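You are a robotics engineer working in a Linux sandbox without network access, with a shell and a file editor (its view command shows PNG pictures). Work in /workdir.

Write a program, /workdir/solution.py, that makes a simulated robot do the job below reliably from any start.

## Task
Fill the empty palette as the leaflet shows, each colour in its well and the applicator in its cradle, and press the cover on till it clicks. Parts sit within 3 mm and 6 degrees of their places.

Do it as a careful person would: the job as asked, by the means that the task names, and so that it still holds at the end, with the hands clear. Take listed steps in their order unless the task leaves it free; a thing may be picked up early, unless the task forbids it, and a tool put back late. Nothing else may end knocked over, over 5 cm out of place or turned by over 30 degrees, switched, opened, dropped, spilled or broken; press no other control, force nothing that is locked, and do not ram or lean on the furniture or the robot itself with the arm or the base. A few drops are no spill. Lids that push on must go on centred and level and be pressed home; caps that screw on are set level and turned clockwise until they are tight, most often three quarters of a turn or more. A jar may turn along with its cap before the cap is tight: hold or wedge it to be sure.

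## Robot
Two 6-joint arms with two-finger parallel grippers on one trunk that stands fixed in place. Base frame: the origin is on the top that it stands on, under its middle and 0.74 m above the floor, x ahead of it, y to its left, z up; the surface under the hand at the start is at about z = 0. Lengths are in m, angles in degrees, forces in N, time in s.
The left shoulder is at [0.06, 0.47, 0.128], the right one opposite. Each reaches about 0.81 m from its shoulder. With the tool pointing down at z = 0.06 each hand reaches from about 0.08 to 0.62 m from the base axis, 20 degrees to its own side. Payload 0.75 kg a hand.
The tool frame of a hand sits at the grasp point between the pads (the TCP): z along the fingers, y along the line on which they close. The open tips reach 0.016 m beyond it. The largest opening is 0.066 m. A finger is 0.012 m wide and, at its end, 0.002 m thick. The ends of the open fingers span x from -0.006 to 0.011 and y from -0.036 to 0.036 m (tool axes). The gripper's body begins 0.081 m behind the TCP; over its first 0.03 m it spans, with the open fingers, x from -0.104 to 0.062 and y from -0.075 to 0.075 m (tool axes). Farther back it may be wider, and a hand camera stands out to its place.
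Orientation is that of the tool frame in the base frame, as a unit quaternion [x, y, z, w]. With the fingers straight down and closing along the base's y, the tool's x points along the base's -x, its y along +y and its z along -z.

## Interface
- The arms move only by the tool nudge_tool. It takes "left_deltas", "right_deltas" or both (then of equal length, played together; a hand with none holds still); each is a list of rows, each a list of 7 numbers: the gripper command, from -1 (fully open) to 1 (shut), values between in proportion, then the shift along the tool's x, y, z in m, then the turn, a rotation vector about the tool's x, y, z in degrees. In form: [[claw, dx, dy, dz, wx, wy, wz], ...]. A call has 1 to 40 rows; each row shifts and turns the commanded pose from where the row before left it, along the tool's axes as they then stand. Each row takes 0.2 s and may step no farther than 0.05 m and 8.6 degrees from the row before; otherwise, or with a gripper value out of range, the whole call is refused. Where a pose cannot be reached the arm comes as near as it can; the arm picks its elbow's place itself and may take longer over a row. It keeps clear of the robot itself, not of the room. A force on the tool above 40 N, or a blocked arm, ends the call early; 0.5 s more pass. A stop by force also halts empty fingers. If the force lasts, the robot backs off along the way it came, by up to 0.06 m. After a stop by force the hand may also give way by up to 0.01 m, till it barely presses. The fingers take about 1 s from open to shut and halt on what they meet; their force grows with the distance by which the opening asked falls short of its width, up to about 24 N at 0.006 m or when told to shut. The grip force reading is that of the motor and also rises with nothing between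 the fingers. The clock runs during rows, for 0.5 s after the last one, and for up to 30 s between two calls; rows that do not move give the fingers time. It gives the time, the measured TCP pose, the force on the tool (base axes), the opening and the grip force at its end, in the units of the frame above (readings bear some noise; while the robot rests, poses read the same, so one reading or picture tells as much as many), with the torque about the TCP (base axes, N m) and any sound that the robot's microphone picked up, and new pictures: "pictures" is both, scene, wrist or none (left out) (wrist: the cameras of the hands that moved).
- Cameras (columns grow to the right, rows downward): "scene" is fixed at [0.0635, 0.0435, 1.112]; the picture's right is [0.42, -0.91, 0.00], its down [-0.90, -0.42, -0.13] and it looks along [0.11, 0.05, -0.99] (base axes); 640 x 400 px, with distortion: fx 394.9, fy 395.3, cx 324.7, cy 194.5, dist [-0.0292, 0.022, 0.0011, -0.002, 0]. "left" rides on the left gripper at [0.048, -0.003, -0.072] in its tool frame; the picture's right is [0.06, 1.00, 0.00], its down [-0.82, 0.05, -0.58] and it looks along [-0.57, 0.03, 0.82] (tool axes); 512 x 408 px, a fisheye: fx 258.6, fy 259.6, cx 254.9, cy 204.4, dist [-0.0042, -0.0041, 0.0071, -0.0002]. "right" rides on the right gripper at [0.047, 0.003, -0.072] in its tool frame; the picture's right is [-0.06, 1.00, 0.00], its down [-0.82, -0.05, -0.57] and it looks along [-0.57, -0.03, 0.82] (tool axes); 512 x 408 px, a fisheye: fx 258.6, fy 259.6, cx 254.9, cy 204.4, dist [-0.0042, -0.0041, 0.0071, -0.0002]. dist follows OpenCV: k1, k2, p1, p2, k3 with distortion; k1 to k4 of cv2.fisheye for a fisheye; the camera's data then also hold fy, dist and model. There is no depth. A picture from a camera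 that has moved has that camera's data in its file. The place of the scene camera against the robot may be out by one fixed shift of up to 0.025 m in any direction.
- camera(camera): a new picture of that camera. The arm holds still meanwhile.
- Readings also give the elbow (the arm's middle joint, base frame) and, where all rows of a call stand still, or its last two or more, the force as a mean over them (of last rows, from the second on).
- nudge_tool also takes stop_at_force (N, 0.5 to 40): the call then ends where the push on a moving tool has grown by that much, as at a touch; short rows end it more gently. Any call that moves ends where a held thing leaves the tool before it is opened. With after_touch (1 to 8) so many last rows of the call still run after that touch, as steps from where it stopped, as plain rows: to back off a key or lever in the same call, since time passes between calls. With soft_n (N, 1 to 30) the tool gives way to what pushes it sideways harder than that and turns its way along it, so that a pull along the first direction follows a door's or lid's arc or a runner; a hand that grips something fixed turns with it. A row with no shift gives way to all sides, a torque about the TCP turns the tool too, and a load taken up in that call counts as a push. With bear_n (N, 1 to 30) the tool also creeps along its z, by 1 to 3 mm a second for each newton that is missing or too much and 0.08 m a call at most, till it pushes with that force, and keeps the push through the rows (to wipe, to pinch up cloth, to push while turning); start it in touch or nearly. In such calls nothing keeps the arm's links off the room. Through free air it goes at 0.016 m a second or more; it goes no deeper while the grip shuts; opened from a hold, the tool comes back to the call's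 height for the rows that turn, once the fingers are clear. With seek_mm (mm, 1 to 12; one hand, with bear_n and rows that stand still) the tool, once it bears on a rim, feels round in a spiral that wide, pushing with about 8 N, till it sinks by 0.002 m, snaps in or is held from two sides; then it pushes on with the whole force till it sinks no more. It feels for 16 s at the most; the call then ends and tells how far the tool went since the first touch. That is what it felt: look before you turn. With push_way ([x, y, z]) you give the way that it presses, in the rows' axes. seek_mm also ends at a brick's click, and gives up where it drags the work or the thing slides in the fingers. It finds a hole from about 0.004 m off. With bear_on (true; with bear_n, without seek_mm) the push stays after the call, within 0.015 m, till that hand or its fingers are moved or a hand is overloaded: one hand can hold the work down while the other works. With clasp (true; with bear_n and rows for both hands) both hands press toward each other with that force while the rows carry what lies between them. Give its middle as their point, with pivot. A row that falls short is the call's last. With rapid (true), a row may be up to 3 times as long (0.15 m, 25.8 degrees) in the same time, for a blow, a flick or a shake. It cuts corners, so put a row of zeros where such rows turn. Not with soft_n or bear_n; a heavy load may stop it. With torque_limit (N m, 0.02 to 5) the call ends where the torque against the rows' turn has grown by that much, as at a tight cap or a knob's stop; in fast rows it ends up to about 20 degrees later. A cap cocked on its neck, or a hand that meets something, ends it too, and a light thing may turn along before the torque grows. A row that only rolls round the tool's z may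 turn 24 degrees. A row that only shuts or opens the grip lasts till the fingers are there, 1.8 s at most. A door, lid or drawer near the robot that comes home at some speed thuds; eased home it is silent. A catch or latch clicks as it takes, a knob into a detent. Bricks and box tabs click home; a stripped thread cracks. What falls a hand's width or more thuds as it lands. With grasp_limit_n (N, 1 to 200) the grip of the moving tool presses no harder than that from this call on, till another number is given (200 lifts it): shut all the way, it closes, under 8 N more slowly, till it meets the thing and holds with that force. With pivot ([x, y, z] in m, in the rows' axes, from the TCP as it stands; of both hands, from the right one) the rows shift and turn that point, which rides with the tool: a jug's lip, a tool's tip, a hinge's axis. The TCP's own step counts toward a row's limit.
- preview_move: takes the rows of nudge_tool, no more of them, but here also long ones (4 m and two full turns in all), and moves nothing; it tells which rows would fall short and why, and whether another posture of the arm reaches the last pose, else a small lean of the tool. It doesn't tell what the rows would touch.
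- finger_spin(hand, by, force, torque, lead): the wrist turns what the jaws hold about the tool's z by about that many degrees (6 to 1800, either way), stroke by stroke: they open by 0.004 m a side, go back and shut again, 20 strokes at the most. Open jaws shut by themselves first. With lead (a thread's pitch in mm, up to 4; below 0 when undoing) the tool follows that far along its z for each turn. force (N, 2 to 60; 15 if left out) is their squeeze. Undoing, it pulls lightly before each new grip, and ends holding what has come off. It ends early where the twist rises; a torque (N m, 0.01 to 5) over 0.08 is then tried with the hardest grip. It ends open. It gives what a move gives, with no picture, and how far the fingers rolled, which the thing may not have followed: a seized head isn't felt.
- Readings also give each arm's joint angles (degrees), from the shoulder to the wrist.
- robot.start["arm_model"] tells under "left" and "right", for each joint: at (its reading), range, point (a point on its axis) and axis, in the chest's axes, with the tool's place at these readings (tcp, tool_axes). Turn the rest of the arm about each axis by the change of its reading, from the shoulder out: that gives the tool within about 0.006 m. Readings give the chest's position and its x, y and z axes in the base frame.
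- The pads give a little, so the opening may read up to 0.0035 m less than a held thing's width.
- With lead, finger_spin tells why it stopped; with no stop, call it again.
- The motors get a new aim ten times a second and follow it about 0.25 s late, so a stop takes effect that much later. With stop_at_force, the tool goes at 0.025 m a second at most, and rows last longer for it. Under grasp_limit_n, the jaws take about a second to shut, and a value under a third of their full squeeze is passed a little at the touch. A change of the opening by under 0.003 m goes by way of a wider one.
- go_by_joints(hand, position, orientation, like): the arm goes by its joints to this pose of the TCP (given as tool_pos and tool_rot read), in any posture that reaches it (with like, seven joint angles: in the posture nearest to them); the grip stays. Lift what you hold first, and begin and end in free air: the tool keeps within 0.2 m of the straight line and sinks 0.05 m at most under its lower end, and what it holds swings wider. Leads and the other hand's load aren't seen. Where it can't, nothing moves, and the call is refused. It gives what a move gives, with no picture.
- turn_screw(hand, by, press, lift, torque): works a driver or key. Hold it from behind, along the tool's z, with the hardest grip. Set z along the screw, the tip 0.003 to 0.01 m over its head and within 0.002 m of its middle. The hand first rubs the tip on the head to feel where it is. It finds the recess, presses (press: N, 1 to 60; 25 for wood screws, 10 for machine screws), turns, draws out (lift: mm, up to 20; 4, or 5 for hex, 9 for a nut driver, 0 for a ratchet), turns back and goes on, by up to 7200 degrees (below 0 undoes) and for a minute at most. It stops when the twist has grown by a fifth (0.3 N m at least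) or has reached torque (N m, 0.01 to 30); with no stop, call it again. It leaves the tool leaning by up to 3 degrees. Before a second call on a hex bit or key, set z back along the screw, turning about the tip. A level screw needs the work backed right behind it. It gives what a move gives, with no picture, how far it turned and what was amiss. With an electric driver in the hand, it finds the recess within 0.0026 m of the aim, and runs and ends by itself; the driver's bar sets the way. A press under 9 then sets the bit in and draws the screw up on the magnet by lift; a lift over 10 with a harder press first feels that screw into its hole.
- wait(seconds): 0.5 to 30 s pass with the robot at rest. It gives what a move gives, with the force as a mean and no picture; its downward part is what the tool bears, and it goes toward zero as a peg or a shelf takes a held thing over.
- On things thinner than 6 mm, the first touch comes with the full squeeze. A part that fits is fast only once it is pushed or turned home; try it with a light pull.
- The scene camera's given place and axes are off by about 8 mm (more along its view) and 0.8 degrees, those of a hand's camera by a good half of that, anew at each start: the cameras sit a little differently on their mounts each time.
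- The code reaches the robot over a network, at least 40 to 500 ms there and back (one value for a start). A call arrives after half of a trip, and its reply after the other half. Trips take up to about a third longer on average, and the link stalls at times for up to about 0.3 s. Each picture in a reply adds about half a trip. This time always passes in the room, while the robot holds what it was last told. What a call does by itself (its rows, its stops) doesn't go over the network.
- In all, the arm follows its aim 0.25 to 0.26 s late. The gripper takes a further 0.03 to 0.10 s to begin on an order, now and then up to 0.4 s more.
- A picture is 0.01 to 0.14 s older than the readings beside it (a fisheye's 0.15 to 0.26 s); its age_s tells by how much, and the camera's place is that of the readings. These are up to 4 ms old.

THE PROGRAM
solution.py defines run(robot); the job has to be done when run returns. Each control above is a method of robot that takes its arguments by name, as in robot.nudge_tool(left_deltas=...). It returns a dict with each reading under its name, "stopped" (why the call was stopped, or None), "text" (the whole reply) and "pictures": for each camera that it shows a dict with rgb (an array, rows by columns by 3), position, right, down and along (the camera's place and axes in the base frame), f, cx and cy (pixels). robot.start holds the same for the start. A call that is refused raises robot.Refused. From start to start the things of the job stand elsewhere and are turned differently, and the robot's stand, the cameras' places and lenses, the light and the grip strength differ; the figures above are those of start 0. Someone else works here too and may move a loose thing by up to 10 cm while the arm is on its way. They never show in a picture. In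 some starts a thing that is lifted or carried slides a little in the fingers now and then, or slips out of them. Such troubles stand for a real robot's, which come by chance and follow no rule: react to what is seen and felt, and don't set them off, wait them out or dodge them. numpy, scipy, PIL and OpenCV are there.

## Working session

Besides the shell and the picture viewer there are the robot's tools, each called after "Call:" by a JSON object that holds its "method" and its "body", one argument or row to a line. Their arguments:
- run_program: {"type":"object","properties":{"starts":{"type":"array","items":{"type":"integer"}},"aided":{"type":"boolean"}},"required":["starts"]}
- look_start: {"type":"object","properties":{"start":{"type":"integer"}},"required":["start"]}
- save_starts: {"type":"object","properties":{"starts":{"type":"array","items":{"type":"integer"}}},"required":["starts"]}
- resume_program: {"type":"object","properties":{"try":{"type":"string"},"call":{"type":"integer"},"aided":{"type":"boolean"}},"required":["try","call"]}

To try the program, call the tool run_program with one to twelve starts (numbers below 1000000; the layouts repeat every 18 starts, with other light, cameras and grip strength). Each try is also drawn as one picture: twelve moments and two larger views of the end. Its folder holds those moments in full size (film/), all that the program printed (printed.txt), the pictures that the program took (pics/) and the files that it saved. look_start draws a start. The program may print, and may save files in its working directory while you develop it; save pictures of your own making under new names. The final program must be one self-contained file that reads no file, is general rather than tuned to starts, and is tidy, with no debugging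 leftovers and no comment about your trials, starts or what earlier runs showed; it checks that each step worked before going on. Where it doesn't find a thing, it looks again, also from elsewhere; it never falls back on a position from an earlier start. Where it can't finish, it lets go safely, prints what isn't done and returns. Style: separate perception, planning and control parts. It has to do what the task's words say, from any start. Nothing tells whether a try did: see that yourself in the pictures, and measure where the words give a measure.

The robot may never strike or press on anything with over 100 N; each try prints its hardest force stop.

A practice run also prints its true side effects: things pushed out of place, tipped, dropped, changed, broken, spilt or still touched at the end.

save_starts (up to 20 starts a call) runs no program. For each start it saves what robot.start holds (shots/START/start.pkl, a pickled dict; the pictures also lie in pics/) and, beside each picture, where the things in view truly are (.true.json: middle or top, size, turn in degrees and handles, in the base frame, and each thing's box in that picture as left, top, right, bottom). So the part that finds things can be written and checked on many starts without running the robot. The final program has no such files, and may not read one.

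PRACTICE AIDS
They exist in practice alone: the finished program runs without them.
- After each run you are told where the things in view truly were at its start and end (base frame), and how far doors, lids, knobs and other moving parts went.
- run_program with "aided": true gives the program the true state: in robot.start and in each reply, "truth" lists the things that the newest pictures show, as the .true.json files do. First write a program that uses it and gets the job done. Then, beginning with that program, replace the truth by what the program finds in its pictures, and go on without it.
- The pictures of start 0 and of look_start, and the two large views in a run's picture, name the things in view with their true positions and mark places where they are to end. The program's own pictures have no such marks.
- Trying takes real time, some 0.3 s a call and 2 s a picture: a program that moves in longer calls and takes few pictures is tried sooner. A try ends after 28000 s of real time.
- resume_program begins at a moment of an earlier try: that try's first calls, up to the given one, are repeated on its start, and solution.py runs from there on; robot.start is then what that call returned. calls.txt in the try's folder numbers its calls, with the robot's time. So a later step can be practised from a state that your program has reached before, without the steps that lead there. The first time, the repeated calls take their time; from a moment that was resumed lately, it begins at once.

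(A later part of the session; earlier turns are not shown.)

```bash
cd /workdir && ls && wc -l src/*.py && cat runs/014_start1/printed.txt | cut -c1-220 | head -250
```

```text
D.pkl
Ts.pkl
Ts2.pkl
build.py
cov.py
cov2.py
dev.py
e1.py
e2.py
explib.py
g1.py
g2.py
g3.py
g4.py
g5.py
g6.py
g7.py
geo.py
h1.py
h10.py
h11.py
h12.py
h2.py
h3.py
h4.py
h5.py
h6.py
h7.py
h8.py
h9.py
i1.py
i2.py
i3.py
j1.py
j2.py
j3.py
mont.py
pics
plot.py
runs
shots
solution.py
src
src_old
start0
t1.py
t2.py
t3.py
t4.py
trk.py
trk2.py
truth.py
v
vl.py
x1.py
x2.py
x3.py
x_log.py
  199 src/a_head.py
  137 src/b_see.py
  241 src/b_sf.py
   68 src/b_t.py
   80 src/b_u.py
  168 src/c_model.py
  177 src/c_table.py
  164 src/c_tparts.py
  255 src/d_plan.py
  136 src/e_control.py
  287 src/f_job.py
 1912 total
survey 60.3 pal [341.3 -67.9 -90.1] pans 14 [] trays 2 [True, True, True]

[75s #16] the cream pan at [157.7   4.   13. ] right t-20 d-8.5 turn30 spin345 c1.2 
    tri dz -0.7 slopes 0.61 0.14
    grasp err [ 0.6  0.5 -0.3] crept [-0.4 -0.1  0.2] opening 0.0277
    held [ 1.8  0.1 10.1] d 0.9   true [ 1.3  0.2 11.4] tilt 1
    held [ 1.8  0.1 10.1] d 0.0   true [ 0.7  0.5 11. ] tilt 0
    hover [ 0.3 -0.5  9. ] pressed [-0.3 -0.3  1.5  0.2 -0.2 -0. ] [-0.9, -3.0, 4.3]
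    seated [ 0.2 -0.3  0.  -0.  -0.   0. ] TRUE [1.  0.7] [0.007, 0.02] tilt 0

[108s #21] the yellow pan at [372.  108.3  17. ] left t-20 d-8.5 turn0 spin180 c2.8 
    tri dz 0.0 slopes 0.66 0.09
    grasp err [ 0.6 -0.5 -0. ] crept [-0.6  0.  -0.3] opening 0.0281
    held [2.2 0.1 9.4] d 1.1   true [ 3.1 -0.2  8.8] tilt 0
    held [2.2 0.1 9.4] d 0.0   true [ 3.2 -1.   8.6] tilt 1
    hover [ 1.  -1.3 11.3] pressed [ 1.   0.7  1.8 -0.1 -0.3  0.1] [-4.6, 4.5, 4.4]
    seated [-0.3  0.4  0.  -0.  -0.   0. ] TRUE [-0.   0.7] [0.007, 0.02] tilt 0

[142s #26] the orange pan at [237.2 396.8  13. ] left t-20 d-8.5 turn345 spin210 c4.2 
    tri dz 1.2 slopes 0.56 0.10
    grasp err [-0.8  0.5 -2.2] crept [-0.3  0.1  0.1] opening 0.0277
    held [ 1.9 -0.  12. ] d 0.3   true [ 0.8 -1.2 14.5] tilt 2
    held [ 1.9 -0.  12. ] d 0.0   true [ 0.9 -0.7 13.7] tilt 1
    hover [-0.1  0.4  8.7] pressed [-0.7 -0.6  2.4 -0.2 -0.2  0. ] [1.4, -1.3, 2.9]
    seated [ 0.6 -0.1  0.   0.   0.  -0. ] TRUE [-1.   0.7] [0.007, 0.02] tilt 0

[174s #31] the red pan at [354.9 385.9  13. ] left t0 d-8.5 turn345 spin300 c2.0 spot[180.  40.] 
    tri dz 0.7 slopes 0.98 0.42
    grasp err [-0.   0.1  0. ] crept [0.5 0.1 0.4] opening 0.0281
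    held [ 2.4 -0.6  7.9] d 1.9  
[201s #34] the red pan at [179.4  40.3  13. ] right t-20 d-8.5 turn0 spin150 c2.0 
    tri dz 0.4 slopes 0.78 0.13
    grasp err [ 0.5 -0.2  0.4] crept [0.2 0.5 1.3] opening 0.0277
    held [ 1.4  0.  10.4] d 0.2   true [ 0.6  0.2 10.9] tilt 1
    held [ 1.4  0.  10.4] d 0.0   true [ 0.7 -0.5 11.3] tilt 1
    hover [0.4 0.3 9.4] pressed [-0.5 -0.6  0.9 -0.   0.1  0.2] [1.6, 1.4, 6.3]
    seated [-0.1 -0.1  0.  -0.  -0.   0. ] TRUE [ 1.  -0.3] [0.007, 0.02] tilt 0

[236s #39] the pink pan at [252.1 248.4  17. ] left t-20 d-8.5 turn210 spin75 c2.1 
    tri dz 0.8 slopes 0.65 0.09
    grasp err [-0.4 -0.4 -1. ] crept [-0.4  0.7  0. ] opening 0.0275
    held [ 1.7  0.  10.6] d 0.4   true [ 3.   0.8 12.4] tilt 1
    held [ 1.8  0.  10.6] d 0.0   true [ 1.7  0.8 12.6] tilt 1
    hover [-0.1 -0.4  8.9] pressed [ 0.2 -1.   1.5 -0.2 -0.2 -0.1] [0.0, -1.8, 6.7]
    seated [ 0.4  0.2  0.  -0.   0.  -0. ] TRUE [1.  1.7] [0.007, 0.02] tilt 0

[271s #44] the purple pan at [247.4 119.2  17. ] left t-20 d-8.5 turn195 spin60 c1.5 
    tri dz 0.6 slopes 0.64 0.09
    grasp err [-0.1  0.7 -0.6] crept [0.2 0.8 0.1] opening 0.0276
    held [ 2.3 -0.1 10.6] d 0.6   true [ 2.3 -0.3 12.3] tilt 0
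    held [ 2.3 -0.1 10.6] d 0.0   true [ 2.3  0.6 13.3] tilt 1
    hover [-0.8  0.4  8.7] pressed [ 0.9 -1.1  5.5 -0.1 -0.2 -0.2] [-2.3, 1.4, 9.4]
    seated [-0.4 -0.5 -0.  -0.  -0.   0. ] TRUE [1.  1.7] [0.007, 0.025] tilt 9

[300s #49] the blue pan at [ 54.8 176.1  13. ] left t-20 d-8.5 turn195 spin30 c2.8 
    tri dz 0.6 slopes 0.66 0.09
    grasp err [ 0.8  1.  -0.6] crept [ 0.7  1.  -0. ] opening 0.0273
    held [ 2.4  0.  10.5] d 0.2   true [ 1.1 -1.1 13.4] tilt 0
    held [ 2.4  0.  10.5] d 0.0   true [ 2.3 -0.6 12.5] tilt 1
    hover [-0.2 -0.   9. ] pressed [ 0.8  0.3  2.2 -0.1 -0.2  0.2] [-2.3, 0.0, 5.8]
    seated [ 0.2  0.1 -0.  -0.   0.   0. ] TRUE [-0.   0.7] [0.007, 0.02] tilt 0

[332s #54] the teal pan at [307.5 291.   17. ] left t0 d-8.5 turn285 spin0 c2.2 spot[180.  40.] 
    tri dz 4.3 slopes 0.98 0.41
    grasp err [ 0.4  0.3 -0.1] crept [-0.6  0.5  0. ] opening 0.0279
    held [-0.2 -0.5  7.7] d 0.6  
[359s #57] the teal pan at [182.2  39.8  13. ] right t-20 d-8.5 turn345 spin105 c1.8 
Setback: the teal pan is not where it was

[376s #59] the teal pan at [121.8 101.3  13. ] right t-20 d-8.5 turn315 spin135 c2.2 
    tri dz -1.3 slopes 0.64 0.16
    grasp err [0.  0.5 0.2] crept [-0.   0.1  0.5] opening 0.0277
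    held [ 1.9 -0.1 10. ] d 0.5   true [1.3 0.7 8.6] tilt 1
    held [ 1.9 -0.1 10. ] d 0.0   true [1.6 0.6 8.4] tilt 0
    hover [0.7 0.4 9.5] pressed [-0.7 -0.3 -0.4 -0.3 -0.2 -0.3] [4.3, 3.1, 6.2]
    pal [-1.2 -0.7  1.1  0.5  0.2  0.1] post [-0.3 -0.4 -0. ]
    seated [ 0.1 -0.2 -0.  -0.   0.   0. ] TRUE [ 0.  -0.3] [0.007, 0.02] tilt 0

[412s #64] the green pan at [152.4 359.4  13. ] left t-20 d-8.5 turn315 spin165 c1.8 
    tri dz 0.3 slopes 0.06 0.09
    grasp err [-0.9 -0.4  0.2] crept [0.3 1.  0.5] opening 0.0278
    held [1.3 0.1 9.7] d 0.7   true [-0.  -0.3  9.9] tilt 1
    held [1.3 0.1 9.7] d 0.0   true [ 0.7 -0.3  8.6] tilt 1
    hover [-0.3  0.8  8.8] pressed [ 1.2 -1.3  3.4 -0.4  0.   0.4] [0.5, 0.6, 3.8]
    seated [ 0.3  0.2  0.   0.   0.  -0. ] TRUE [-1.   0.7] [0.007, 0.02] tilt 0

[443s #69] the brown pan at [163.8 164.4  13. ] left t-20 d-8.5 turn285 spin345 c1.2 
    tri dz -0.5 slopes 0.63 0.09
    grasp err [-0.5 -0.1 -0.2] crept [ 0.6  0.2 -0.5] opening 0.0278
    held [3.3 0.1 9.8] d 1.1   true [ 4.4 -1.  10.2] tilt 0
    held [3.3 0.  9.8] d 0.0   true [ 4.1 -0.5 10.7] tilt 0
    hover [-0.4  0.4  8.6] pressed [ 0.3 -0.3  1.5 -0.1 -0.  -0.1] [0.1, -2.4, 8.1]
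    seated [ 0.4  0.1 -0.   0.   0.   0. ] TRUE [1.  1.7] [0.007, 0.02] tilt 0

[472s #74] the grey pan at [437.8 173.4  17. ] left t-20 d-8.5 turn195 spin30 c2.2 
    tri dz 5.1 slopes 0.65 0.07
    grasp err [ 0.   0.3 -0.1] crept [ 0.1 -0.7  0. ] opening 0.0276
    held [ 2.3 -0.   9.9] d 0.0   true [ 1.2 -0.3 13.9] tilt 1
    held [ 2.3 -0.   9.9] d 0.0   true [ 1.2 -0.2 14.4] tilt 1
    hover [1.  1.1 8. ] pressed [ 0.6 -0.7  4.2 -0.1 -0.5 -0.2] [-1.3, 2.3, 7.7]
    seated [ 0.3  0.1  0.  -0.   0.   0. ] TRUE [1.  0.7] [0.007, 0.02] tilt 0

[500s #79] the black pan at [510.9 367.   13. ] left t0 d-8.5 turn345 spin300 c1.9 spot[180.  40.] 
    tri dz 4.8 slopes 0.97 0.40
    grasp err [ 1.4  0.7 -0.1] crept [-0.4 -0.2  0. ] opening 0.0279
    held [ 0.8 -0.3  7.6] d 2.4  
[534s #82] the black pan at [182.3  39.5  13. ] right t-20 d-8.5 turn345 spin105 c1.8 
    tri dz -1.9 slopes 0.76 0.15
    grasp err [0.3 0.9 0.5] crept [ 0.2  0.4 -0.2] opening 0.0278
    held [ 2.3 -0.1  9. ] d 0.3   true [ 2.  -1.4  9.1] tilt 1
    held [ 2.3 -0.1  9. ] d 0.0   true [ 1.9 -1.5  8.6] tilt 1
    hover [0.1 0.3 8.7] pressed [-0.2  1.2  1.8  0.3 -0.1  0. ] [0.1, -1.7, 7.6]
    seated [ 0.6  0.6 -0.   0.   0.   0. ] TRUE [-1.   0.7] [0.007, 0.02] tilt 0

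[564s #87] the applicator at [ 107.4 -232.2    4.5] right t-10 d-3.0 turn0 spin180 c0.4 
    tri dz 3.0 slopes 0.83 0.27
    grasp err [-0.7  0.4  0.5] crept [ 0.4 -0.7  0.2] opening 0.0078
    held [ 0.9 -0.  13.8] d 1.0   true [-1.7 -1.8 19.1] tilt 1
    held [ 0.9 -0.  13.8] d 0.0   true [-1.9 -1.3 18.9] tilt 1
    hover [0.2 0.3 9.4] pressed [-0.   1.1  4.8  0.1 -0.2  0.1] [0.4, -0.2, 10.4]
    seated [   4.3    0.1    0.     0.4   -0.3 -180. ] TRUE [-3.   1.5] [0.012, 0.021] tilt 0
    seated [   3.5   -0.1    0.     0.5    0.1 -179.8] TRUE [-3.   1.5] [0.012, 0.021] tilt 0
    seated [  2.4  -0.5   0.   -0.6   0.6 180. ] TRUE [-3.   1.5] [0.012, 0.021] tilt 0
Setback: the applicator does not sit in its place

[597s #94] the applicator at [277.8 -64.9  17.7] right t-10 d-3.0 turn180 spin0 c10.8 
    tri dz 3.2 slopes 0.82 0.28
    grasp err [-0.2  0.8  0.3] crept [ 0.2  0.3 -0. ] opening 0.0081
    held [ 1.8  0.  13.9] d 2.0   true [ 0.4 -1.6 15.7] tilt 0
    held [ 1.8  0.  13.9] d 0.0   true [ 0.1 -1.  15.8] tilt 0
    hover [ 0.6  0.4 10.7] pressed [-0.5  0.9  2.7  0.1 -0.2  0.2] [0.9, 0.1, 10.4]
    seated [-4.2 -0.6  0.   0.1  0.1  0.4] TRUE [-2.   0.5] [0.012, 0.021] tilt 0
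    seated [-3.1 -0.6  0.  -0.2  0.2  0.5] TRUE [-2.   0.5] [0.012, 0.021] tilt 0
    seated [-2.4  0.1  0.   0.5  0.3  0.4] TRUE [-2.   0.5] [0.012, 0.021] tilt 0
Setback: the applicator does not sit in its place

[630s #101] the applicator at [278.3 -63.8  17.8] right t-10 d-3.0 turn180 spin0 c20.8 
    tri dz 3.4 slopes 0.81 0.27
    grasp err [-0.3 -0.5  0.2] crept [-0.5 -0.4 -0.4] opening 0.0084
    held [ 2.5  0.  13.7] d 2.0   true [ 0.3 -1.4 16.6] tilt 1
    held [ 2.5  0.  13.7] d 0.0   true [ 0.5 -1.1 17.4] tilt 1
    hover [ 0.2 -0.2 10.9] pressed [-0.8  0.2  4.2  0.4 -0.3  0.5] [-0.2, -0.2, 8.0]
    seated [-3.1 -0.6 -0.   0.2 -0.   0.4] TRUE [-1.   0.5] [0.012, 0.021] tilt 0
    seated [-2.  -0.6  0.  -0.2  0.1  0.7] TRUE [-1.   0.5] [0.012, 0.021] tilt 0
    seated [-0.9  0.1  0.   0.4  0.2  0.5] TRUE [-1.   0.5] [0.012, 0.021] tilt 0

[664s #108] the cover at [ 382.7 -370.7    4. ] right t0 d24.0 turn315 spin180 c0.3 
    tri dz 1.3 slopes 0.64 0.32
    grasp err [-0.2  0.4 -0.9] crept [0.3 0.2 0.4] opening 0.0209
    held [-5.1 -5.3 44.8] d 8.1   true [-1.9 -0.6 46.7] tilt 1
    held [-3.5  1.9 45.1] d 7.4   true [ 0.1  0.2 48.7] tilt 3
    hover [-1.3 -1.2 16.2] pressed [ 1.2  0.7  1.3  1.4 -0.6 -0.5] [-6.1, -5.9, 25.0]
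Setback: the cover does not click

[697s #112] the cover at [345.  -67.6  19.3] right t0 d24.0 turn315 spin180 c0.1 held
    held [-3.5 -7.4 49.4] d 10.2   true [-2.1 -0.5 45.3] tilt 1
    held [-9.2 -3.  49.5] d 7.2   true [-2.1 -0.2 43.4] tilt 0
    hover [ 0.2 -1.5 15.6] pressed [-0.2  1.6 -4.4  0.8 -0.7  0.2] [-2.5, -3.8, 21.3]
Setback: the cover does not click

[715s #114] the cover at [341.7 -64.1  16. ] right t0 d24.0 turn315 spin180 c0.1 held
    held [ -5.8 -12.1  51.4] d 9.9   true [-2.8 -0.1 46.5] tilt 2
    held [-10.3  -7.   50.7] d 6.9   true [-2.8 -0.4 45.2] tilt 1
    hover [-0.3  0.5 16.3] pressed [ 0.1  0.8 -6.7  0.8 -0.8  0.1] [-1.6, -5.5, 21.0]
Setback: the cover does not click
    held [ -8.3 -12.   50.4] d 5.4  
[744s #117] the cover at [ 120.6 -180.4    0. ] right t0 d24.0 turn285 spin180 c0.6 
    tri dz -0.1 slopes 0.60 0.33
    grasp err [ 0.3 -0.1 -0. ] crept [1.2 0.4 0.5] opening 0.0207
    held [-3.1  0.2 41.1] d 3.2   true [-0.7 -0.4 42.9] tilt 1
    held [-3.3  0.2 41.1] d 0.3   true [ 1.2 -1.3 47.4] tilt 3
    770.4 ['heard: snap']
    hover [-1.1 -1.1 16.5] pressed [ 3.1  2.4 -1.3  0.6 -1.  -0. ] [-1.3, -2.2, 14.7]
    seated [ 0.2  2.4  5.5 -2.   0.1  0. ] TRUE [-0.  0.] [0.005, 0.045] tilt 0
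END t 781.2 cpu 32.297603997 looks 122 sends 366
```

```bash
cd /workdir && cat src/a_head.py src/b_see.py
```

```text
"""Fill an eyeshadow palette as its leaflet shows, add the applicator and press the cover on.

The arms are soft and their readings are off by centimetres, so every grasp and every placing is
steered by the hand cameras. The palette doubles as the target on which the arms are calibrated.

Parts: geometry, the kit's dimensions, perception, planning, control, the job.
Lengths are in metres; angles are in radians unless a name or comment says degrees.
"""
from dataclasses import dataclass
from functools import cached_property
from itertools import product

import cv2
import numpy as np
from scipy.optimize import linear_sum_assignment
from scipy.spatial.transform import Rotation

# ----------------------------------------------------------------------------------------------
# Geometry
# ----------------------------------------------------------------------------------------------

UP = np.array([0.0, 0.0, 1.0])
inv = np.linalg.inv
norm = np.linalg.norm


def rigid(rotation=None, position=(0, 0, 0)):
    pose = np.eye(4)
    if rotation is not None:
        left, _, right = np.linalg.svd(rotation)
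        pose[:3, :3] = left @ right
    pose[:3, 3] = position
    return pose


def twist(vector):
    """The pose with shift vector[:3] and rotation vector vector[3:]."""
    pose = np.eye(4)
    pose[:3, :3] = cv2.Rodrigues(np.array(vector[3:6], float))[0]
    pose[:3, 3] = vector[:3]
    return pose


def untwist(pose):
    return np.r_[pose[:3, 3], Rotation.from_matrix(pose[:3, :3]).as_rotvec()]


def flat(x, y, yaw, z=0.0):
    """The pose of a thing that lies level."""
    return twist([x, y, z, 0, 0, yaw])


def shifted(pose, shift):
    return twist([*shift, 0, 0, 0]) @ pose


def carry(pose, points):
    return np.asarray(points, float) @ pose[:3, :3].T + pose[:3, 3]


def gap(goal, pose):
    """Shift and rotation vector, in base axes, that lead from pose to goal."""
    turn = Rotation.from_matrix(goal[:3, :3] @ pose[:3, :3].T).as_rotvec()
    return np.r_[goal[:3, 3] - pose[:3, 3], turn]


def heading(vector):
    return np.arctan2(vector[1], vector[0])


def wrap(angle, period=2 * np.pi):
    return (angle + period / 2) % period - period / 2


def level(pose, z):
    """The pose laid flat at height z."""
    return flat(*pose[:2, 3], heading(pose[:3, 0]), z)


def unit(vectors):
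    return vectors / (norm(vectors, axis=-1, keepdims=True) + 1e-12)


def ring(count):
    angles = np.arange(count) * 2 * np.pi / count
    return np.c_[np.cos(angles), np.sin(angles), np.zeros(count)]


def along(start, end, shares):
    return np.asarray(start, float) + np.outer(shares, np.subtract(end, start))


def at_height(eye, point, z):
    """Where the line of sight from eye through point meets the height z."""
    return eye + (point - eye) * (z - eye[2]) / (point[2] - eye[2])


def triangulate(first_eye, first, eye, point):
    """The place on the line of sight to point that also lies on an earlier one, near point's height."""
    apart, higher = (at_height(eye, point, z) - at_height(first_eye, first, z) for z in point[2] + np.array([0, 1]))
    slope = higher - apart
    return at_height(eye, point, point[2] - slope @ apart / (slope @ slope + 0.04))


def rectangle(half, spacing=0.003):
    """Points along the outline of a level rectangle around the origin."""
    corners = np.array([[1, 1, 0], [-1, 1, 0], [-1, -1, 0], [1, -1, 0]]) * [*half, 0]
    return np.vstack([along(a, b, np.linspace(0, 1, int(norm(b - a) / spacing) + 1, endpoint=False))
                      for a, b in zip(corners, np.roll(corners, -1, 0))])


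def beyond(pose, half, points):
    """How far points lie outside the rectangle around pose, seen from above; below zero inside."""
    outside = np.abs(carry(inv(pose), points)[..., :2]) - half
    return norm(np.maximum(outside, 0), axis=-1) + np.minimum(outside.max(-1), 0)


def jacobian(function, x, step=1e-6):
    value = function(x)
    return value, np.stack([(function(x + step * e) - value) / step for e in np.eye(len(x))], 1)


def robust_fit(residuals, spread, scales):
    """Gauss-Newton from zero with Cauchy weights, one step for each of the scales.

    spread is the prior deviation of each parameter. Gives the parameters, the residuals and
    the information matrix.
    """
    prior = np.diag(1.0 / np.square(spread))
    x = np.zeros(len(spread))
    for scale in scales:
        error, slope = jacobian(residuals, x)
        weighted = slope / (1 + (error / scale) ** 2)[:, None] / scale ** 2
        information = slope.T @ weighted + prior
        x = x - np.linalg.solve(information, weighted.T @ error + prior @ x)
    return x, residuals(x), information


# ----------------------------------------------------------------------------------------------
# Dimensions of the kit and of the hand
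# ----------------------------------------------------------------------------------------------

PAN_RADIUS, PAN_HEIGHT, POWDER_RADIUS = 0.015, 0.013, 0.0137
TRAY_FLOOR, TRAY_RIM, RIM_WIDTH = 0.004, 0.010, 0.005
PAN_TRAY_HALF, COVER_TRAY_HALF = np.array([0.125, 0.125]), np.array([0.120, 0.125])

# The looks of the shades: warmth and greenness against the palette's deck, lightness against
# the table around, and sheen.
SHADES = {
    "cream": (0.05, 0.03, 0.26, 0.04), "yellow": (1.50, 0.65, -0.25, 0.06),
    "orange": (1.45, 0.22, -0.40, 0.06), "red": (1.11, -0.74, -0.71, 0.06),
    "pink": (0.11, -0.32, 0.11, 0.05), "purple": (-0.41, -0.79, -0.46, 0.05),
    "blue": (-1.35, -0.13, -0.52, 0.05), "teal": (-1.41, 0.63, -0.46, 0.06),
    "green": (0.14, 0.77, -0.62, 0.05), "brown": (0.55, -0.06, -0.78, 0.05),
    "grey": (-0.15, -0.02, -0.09, 0.04), "black": (-0.09, -0.02, -1.23, 0.06),
    "white": (-0.13, -0.02, 0.29, 0.03), "gold": (1.58, 0.58, -0.61, 0.20)}
DECK_TINT = (0.17, 0.013)

# The palette's frame: origin under its middle, x along the rows, the cradle towards -y.
# The wells are numbered in reading order, which is also the order of the leaflet's steps.
DECK_Z, FLOOR_Z = 0.011, 0.007
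WELL_RADIUS, INLAY_RADIUS = 0.0154, 0.0138
SEATED_TOP = FLOOR_Z + PAN_HEIGHT
LATTICE = np.array([[(column - 1.5) * 0.046, 0.0103 + (1 - row) * 0.042, 0.0]
                    for row in range(-1, 4) for column in range(-1, 5)])
WELLS = LATTICE.reshape(5, 6, 3)[1:4, 1:5].reshape(12, 3)
BETWEEN_WELLS = (WELLS[[0, 1, 2, 4, 5, 6]] + WELLS[[5, 6, 7, 9, 10, 11]]) / 2
PALETTE_HALF = np.array([0.100, 0.082])
CRADLE, CRADLE_AXIS_Z = np.array([0.0, -0.0645, 0.0]), 0.0165

APPLICATOR_RADIUS, HANDLE_LENGTH, APPLICATOR_LENGTH = 0.0045, 0.078, 0.130

# The cover's frame: origin in the middle of its lower edge, x along its length.
COVER_WALL, COVER_HEIGHT, COVER_SEAT_Z = 0.003, 0.019, 0.006
KNOB_RADIUS, KNOB_TOP = 0.010, 0.040

# The leaflet leans back by LEAFLET_LEAN for each unit of height.
LEAFLET_HALF, LEAFLET_HEIGHT, LEAFLET_LEAN = 0.21, 0.265, 0.5
# Its drawing of the palette from above: where on its face, how large, and how its inks differ
# from the powders.
DRAWING_MIDDLE, DRAWING_SCALE = (0.151, 0.0685, 0.0), 0.45
PRINT_GAIN, PRINT_OFFSET = (1.5, 1.5, 1.4), (0.0, 0.01, 0.13)

# A hand's frame is the tool frame, moved along x to the middle of the fingertips.
TIP_X, TIP_Z, TIP_HALF_WIDTH = 0.0035, 0.016, 0.0054
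# The edges that bound a finger as its camera sees it: hand's frame, y counted from the pad.
FINGER_EDGES = [((-0.0069, 0.0005, 0.012), (-0.0168, 0.0034, -0.013)),
                ((-0.0032, 0.0001, TIP_Z), (0.0032, 0.0, TIP_Z)),
                ((0.0060, 0.0008, 0.0128), (0.0107, 0.0103, -0.0096))]
FINGER_OUTLINE = [(0.0054, 0, TIP_Z), (-0.0054, 0, TIP_Z), (-0.040, 0.003, -0.070),
                  (-0.030, 0.080, -0.080), (0.018, 0.080, -0.040), (0.016, 0.028, -0.026),
                  (0.013, 0.015, -0.021)]
FULL_OPENING = 0.066


# The robot's own posts on the table (x, y, radius, height), and the walls to its sides.
POSTS = [(0.0, 0.0, 0.030, 2.0), (0.0, 0.0, 0.050, 0.04),
         *[(0.06, y, *size) for y in (0.47, -0.47) for size in ((0.070, 0.20), (0.108, 0.02))]]
WALL_Y = 0.555

# ----------------------------------------------------------------------------------------------
# Perception: pictures and edges
# ----------------------------------------------------------------------------------------------

def sample(image, pixels):
    grid = np.asarray(pixels, np.float32)
    shape = grid.shape[:-1]
    if grid.size == 0:
        return np.zeros(shape + image.shape[2:], image.dtype)
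    grid = grid.reshape(-1, shape[-1] if shape else 1, 2)
    values = cv2.remap(image, grid[..., 0], grid[..., 1], cv2.INTER_LINEAR)
    return values.reshape(shape + image.shape[2:])


class Picture:
    """A hand camera's picture, the camera's pose and a mask of what the hand leaves in view."""

    def __init__(self, shot, pose, cast=DECK_TINT):
        self.cast = cast
        self.rgb = cv2.GaussianBlur(shot["rgb"].astype(np.float32), (0, 0), 0.5)
        self.grey = self.rgb.mean(2)
        self.pose = pose
        self.focal = np.array([shot["f"], shot["fy"]], float)
        self.middle = np.array([shot["cx"], shot["cy"]], float)
        self.lens = np.r_[np.asarray(shot["dist"], float)[3::-1], 1.0]
        self.clear = np.zeros(self.grey.shape, np.float32)
        cv2.circle(self.clear, tuple(self.middle.astype(int).tolist()), int(1.06 * shot["f"]), 1.0, -1)
        self.clear[:3] = self.clear[-3:] = self.clear[:, :3] = self.clear[:, -3:] = 0

    @property
    def eye(self):
        return self.pose[:3, 3]

    def pixels(self, points):
        local = (np.asarray(points, float) - self.eye) @ self.pose[:3, :3]
        radius = norm(local[..., :2], axis=-1, keepdims=True) + 1e-12
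        angle = np.minimum(np.arctan2(radius, local[..., 2:]), 1.9)
        bent = angle * np.polyval(self.lens, angle ** 2)
        return self.middle + self.focal * local[..., :2] * bent / radius

    def rays(self, pixels):
        plane = (np.asarray(pixels, float) - self.middle) / self.focal
        bent = norm(plane, axis=-1, keepdims=True) + 1e-12
        angle = bent
        for _ in range(4):
            angle = bent / np.polyval(self.lens, angle ** 2)
        return np.concatenate([plane / bent * np.sin(angle), np.cos(angle)], -1) @ self.pose[:3, :3].T

    def shows(self, pixels):
        return sample(self.clear, pixels) > 0.99

    def colours(self, points):
        """Colours at these points, NaN where they are out of view."""
        pixels = self.pixels(points)
        return np.where(self.shows(pixels)[..., None], sample(self.rgb, pixels), np.nan)

    def hide(self, points, margin=4, convex=True):
        outline = np.round(self.pixels(points)).astype(np.int32)
        outline = cv2.convexHull(outline) if convex else outline
        cv2.fillPoly(self.clear, [outline], 0.0)
        cv2.polylines(self.clear, [outline], True, 0.0, 2 * margin)

    def hide_fingers(self, tool, opening):
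        corners = np.array(FINGER_OUTLINE) + [0, opening / 2, 0]
        outline = np.vstack([along(a, b, np.arange(8) / 8)
                             for a, b in zip(corners, np.roll(corners, -1, 0))])
        for side in (1, -1):
            self.hide(carry(tool, outline * [1, side, 1]), convex=False)

    def chart(self, frame, half, step):
        """The x-y plane of frame seen square on: colours, where they are valid, and the points."""
        x, y = np.meshgrid(*(np.arange(-h, h + step / 2, step) for h in half))
        points = carry(frame, np.stack([x, y, 0 * x], -1))
        pixels = self.pixels(points)
        return sample(self.rgb, pixels), self.shows(pixels), points


def meet_plane(frame, eye, rays, z):
    """Where rays from eye meet the planes at height z of frame, as x and y in that frame."""
    origin = (eye - frame[:3, 3]) @ frame[:3, :3]
    ways = rays @ frame[:3, :3]
    return origin[:2] + ways[:, :2] * ((z - origin[2]) / ways[:, 2])[:, None]


def first_edges(picture, starts, ends, signal=None, share=0.3, floor=3.0):
    """The first marked edge on each line from starts to ends (pixels), and which lines have one.

    With a signal image an edge is a rise of it; without, any change of colour.
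    """
    count = int(np.clip(2 * norm(ends - starts, axis=1).max(), 8, 160))
    step = (ends - starts) / count
    path = starts[:, None] + np.arange(count + 1)[None, :, None] * step[:, None]
    half = 0.6 * unit(step)[:, None]
    if signal is None:
        change = norm(sample(picture.rgb, path + half) - sample(picture.rgb, path - half), axis=2) / 1.7
    else:
        change = sample(signal, path + half) - sample(signal, path - half)
    change = change * np.logical_and.accumulate(picture.shows(path), axis=1)
    before, here, after = change[:, :-2], change[:, 1:-1], change[:, 2:]
    least = np.maximum(share * change.max(1, keepdims=True), floor)
    peaks = (here >= before) & (here > after) & (here > least) & (after != 0)
    line, index = np.arange(len(starts)), peaks.argmax(1)
    a, b, c = before[line, index], here[line, index], after[line, index]
    place = index + 1 + np.clip(0.5 * (a - c) / np.minimum(a - 2 * b + c, -1e-6), -0.5, 0.5)
    return starts + place[:, None] * step, peaks.any(1)


def locate_camera_on_hand(shots, opening, nominal):
    """The camera's pose in the tool frame, from the outline of the fingers in its pictures."""
    picture = Picture({**shots[0], "rgb": np.max([s["rgb"] for s in shots], 0)}, nominal)
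    shares = np.linspace(0, 1, 14)
    edges = [(along(a, b, shares) + [0, opening / 2, 0]) * [1, side, 1]
             for side in (1, -1) for a, b in FINGER_EDGES]
    inner = np.repeat([[0.002, side * (opening / 2 + 0.005), 0.0] for side in (1, -1)], 3 * len(shares), 0)
    points = np.vstack(edges)
    tangents = np.vstack([np.gradient(picture.pixels(edge), axis=0) for edge in edges])
    normals = unit(tangents[:, ::-1] * [1, -1])
    normals *= np.sign(np.sum((picture.pixels(points) - picture.pixels(inner)) * normals, 1))[:, None]

    shifts = np.array(list(product(np.arange(-0.018, 0.0181, 0.0015), repeat=3)))
    pixels = picture.pixels(points[None] - shifts[:, None])
    shade = np.log(picture.grey + 10)
    contrast = sample(shade, pixels + 3 * normals) - sample(shade, pixels - 3 * normals)
    picture.pose = shifted(nominal, shifts[np.minimum(contrast, 0.8).sum(1).argmax()])

    for reach in (5, 3):
        start, pixels = picture.pose, picture.pixels(points)
        found, valid = first_edges(picture, pixels - reach * normals, pixels + reach * normals,
                                   picture.grey, share=0.8)

        def misfit(x):
            picture.pose = start @ twist(x)
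            return np.sum((picture.pixels(points) - found) * normals, 1)[valid]

        _, error, _ = robust_fit(misfit, [0.01] * 3 + [0.002] * 3, (2, 1, 0.5, 0.5))
    return picture.pose if np.sum(np.abs(error) < 1) > 0.6 * len(points) else None
```

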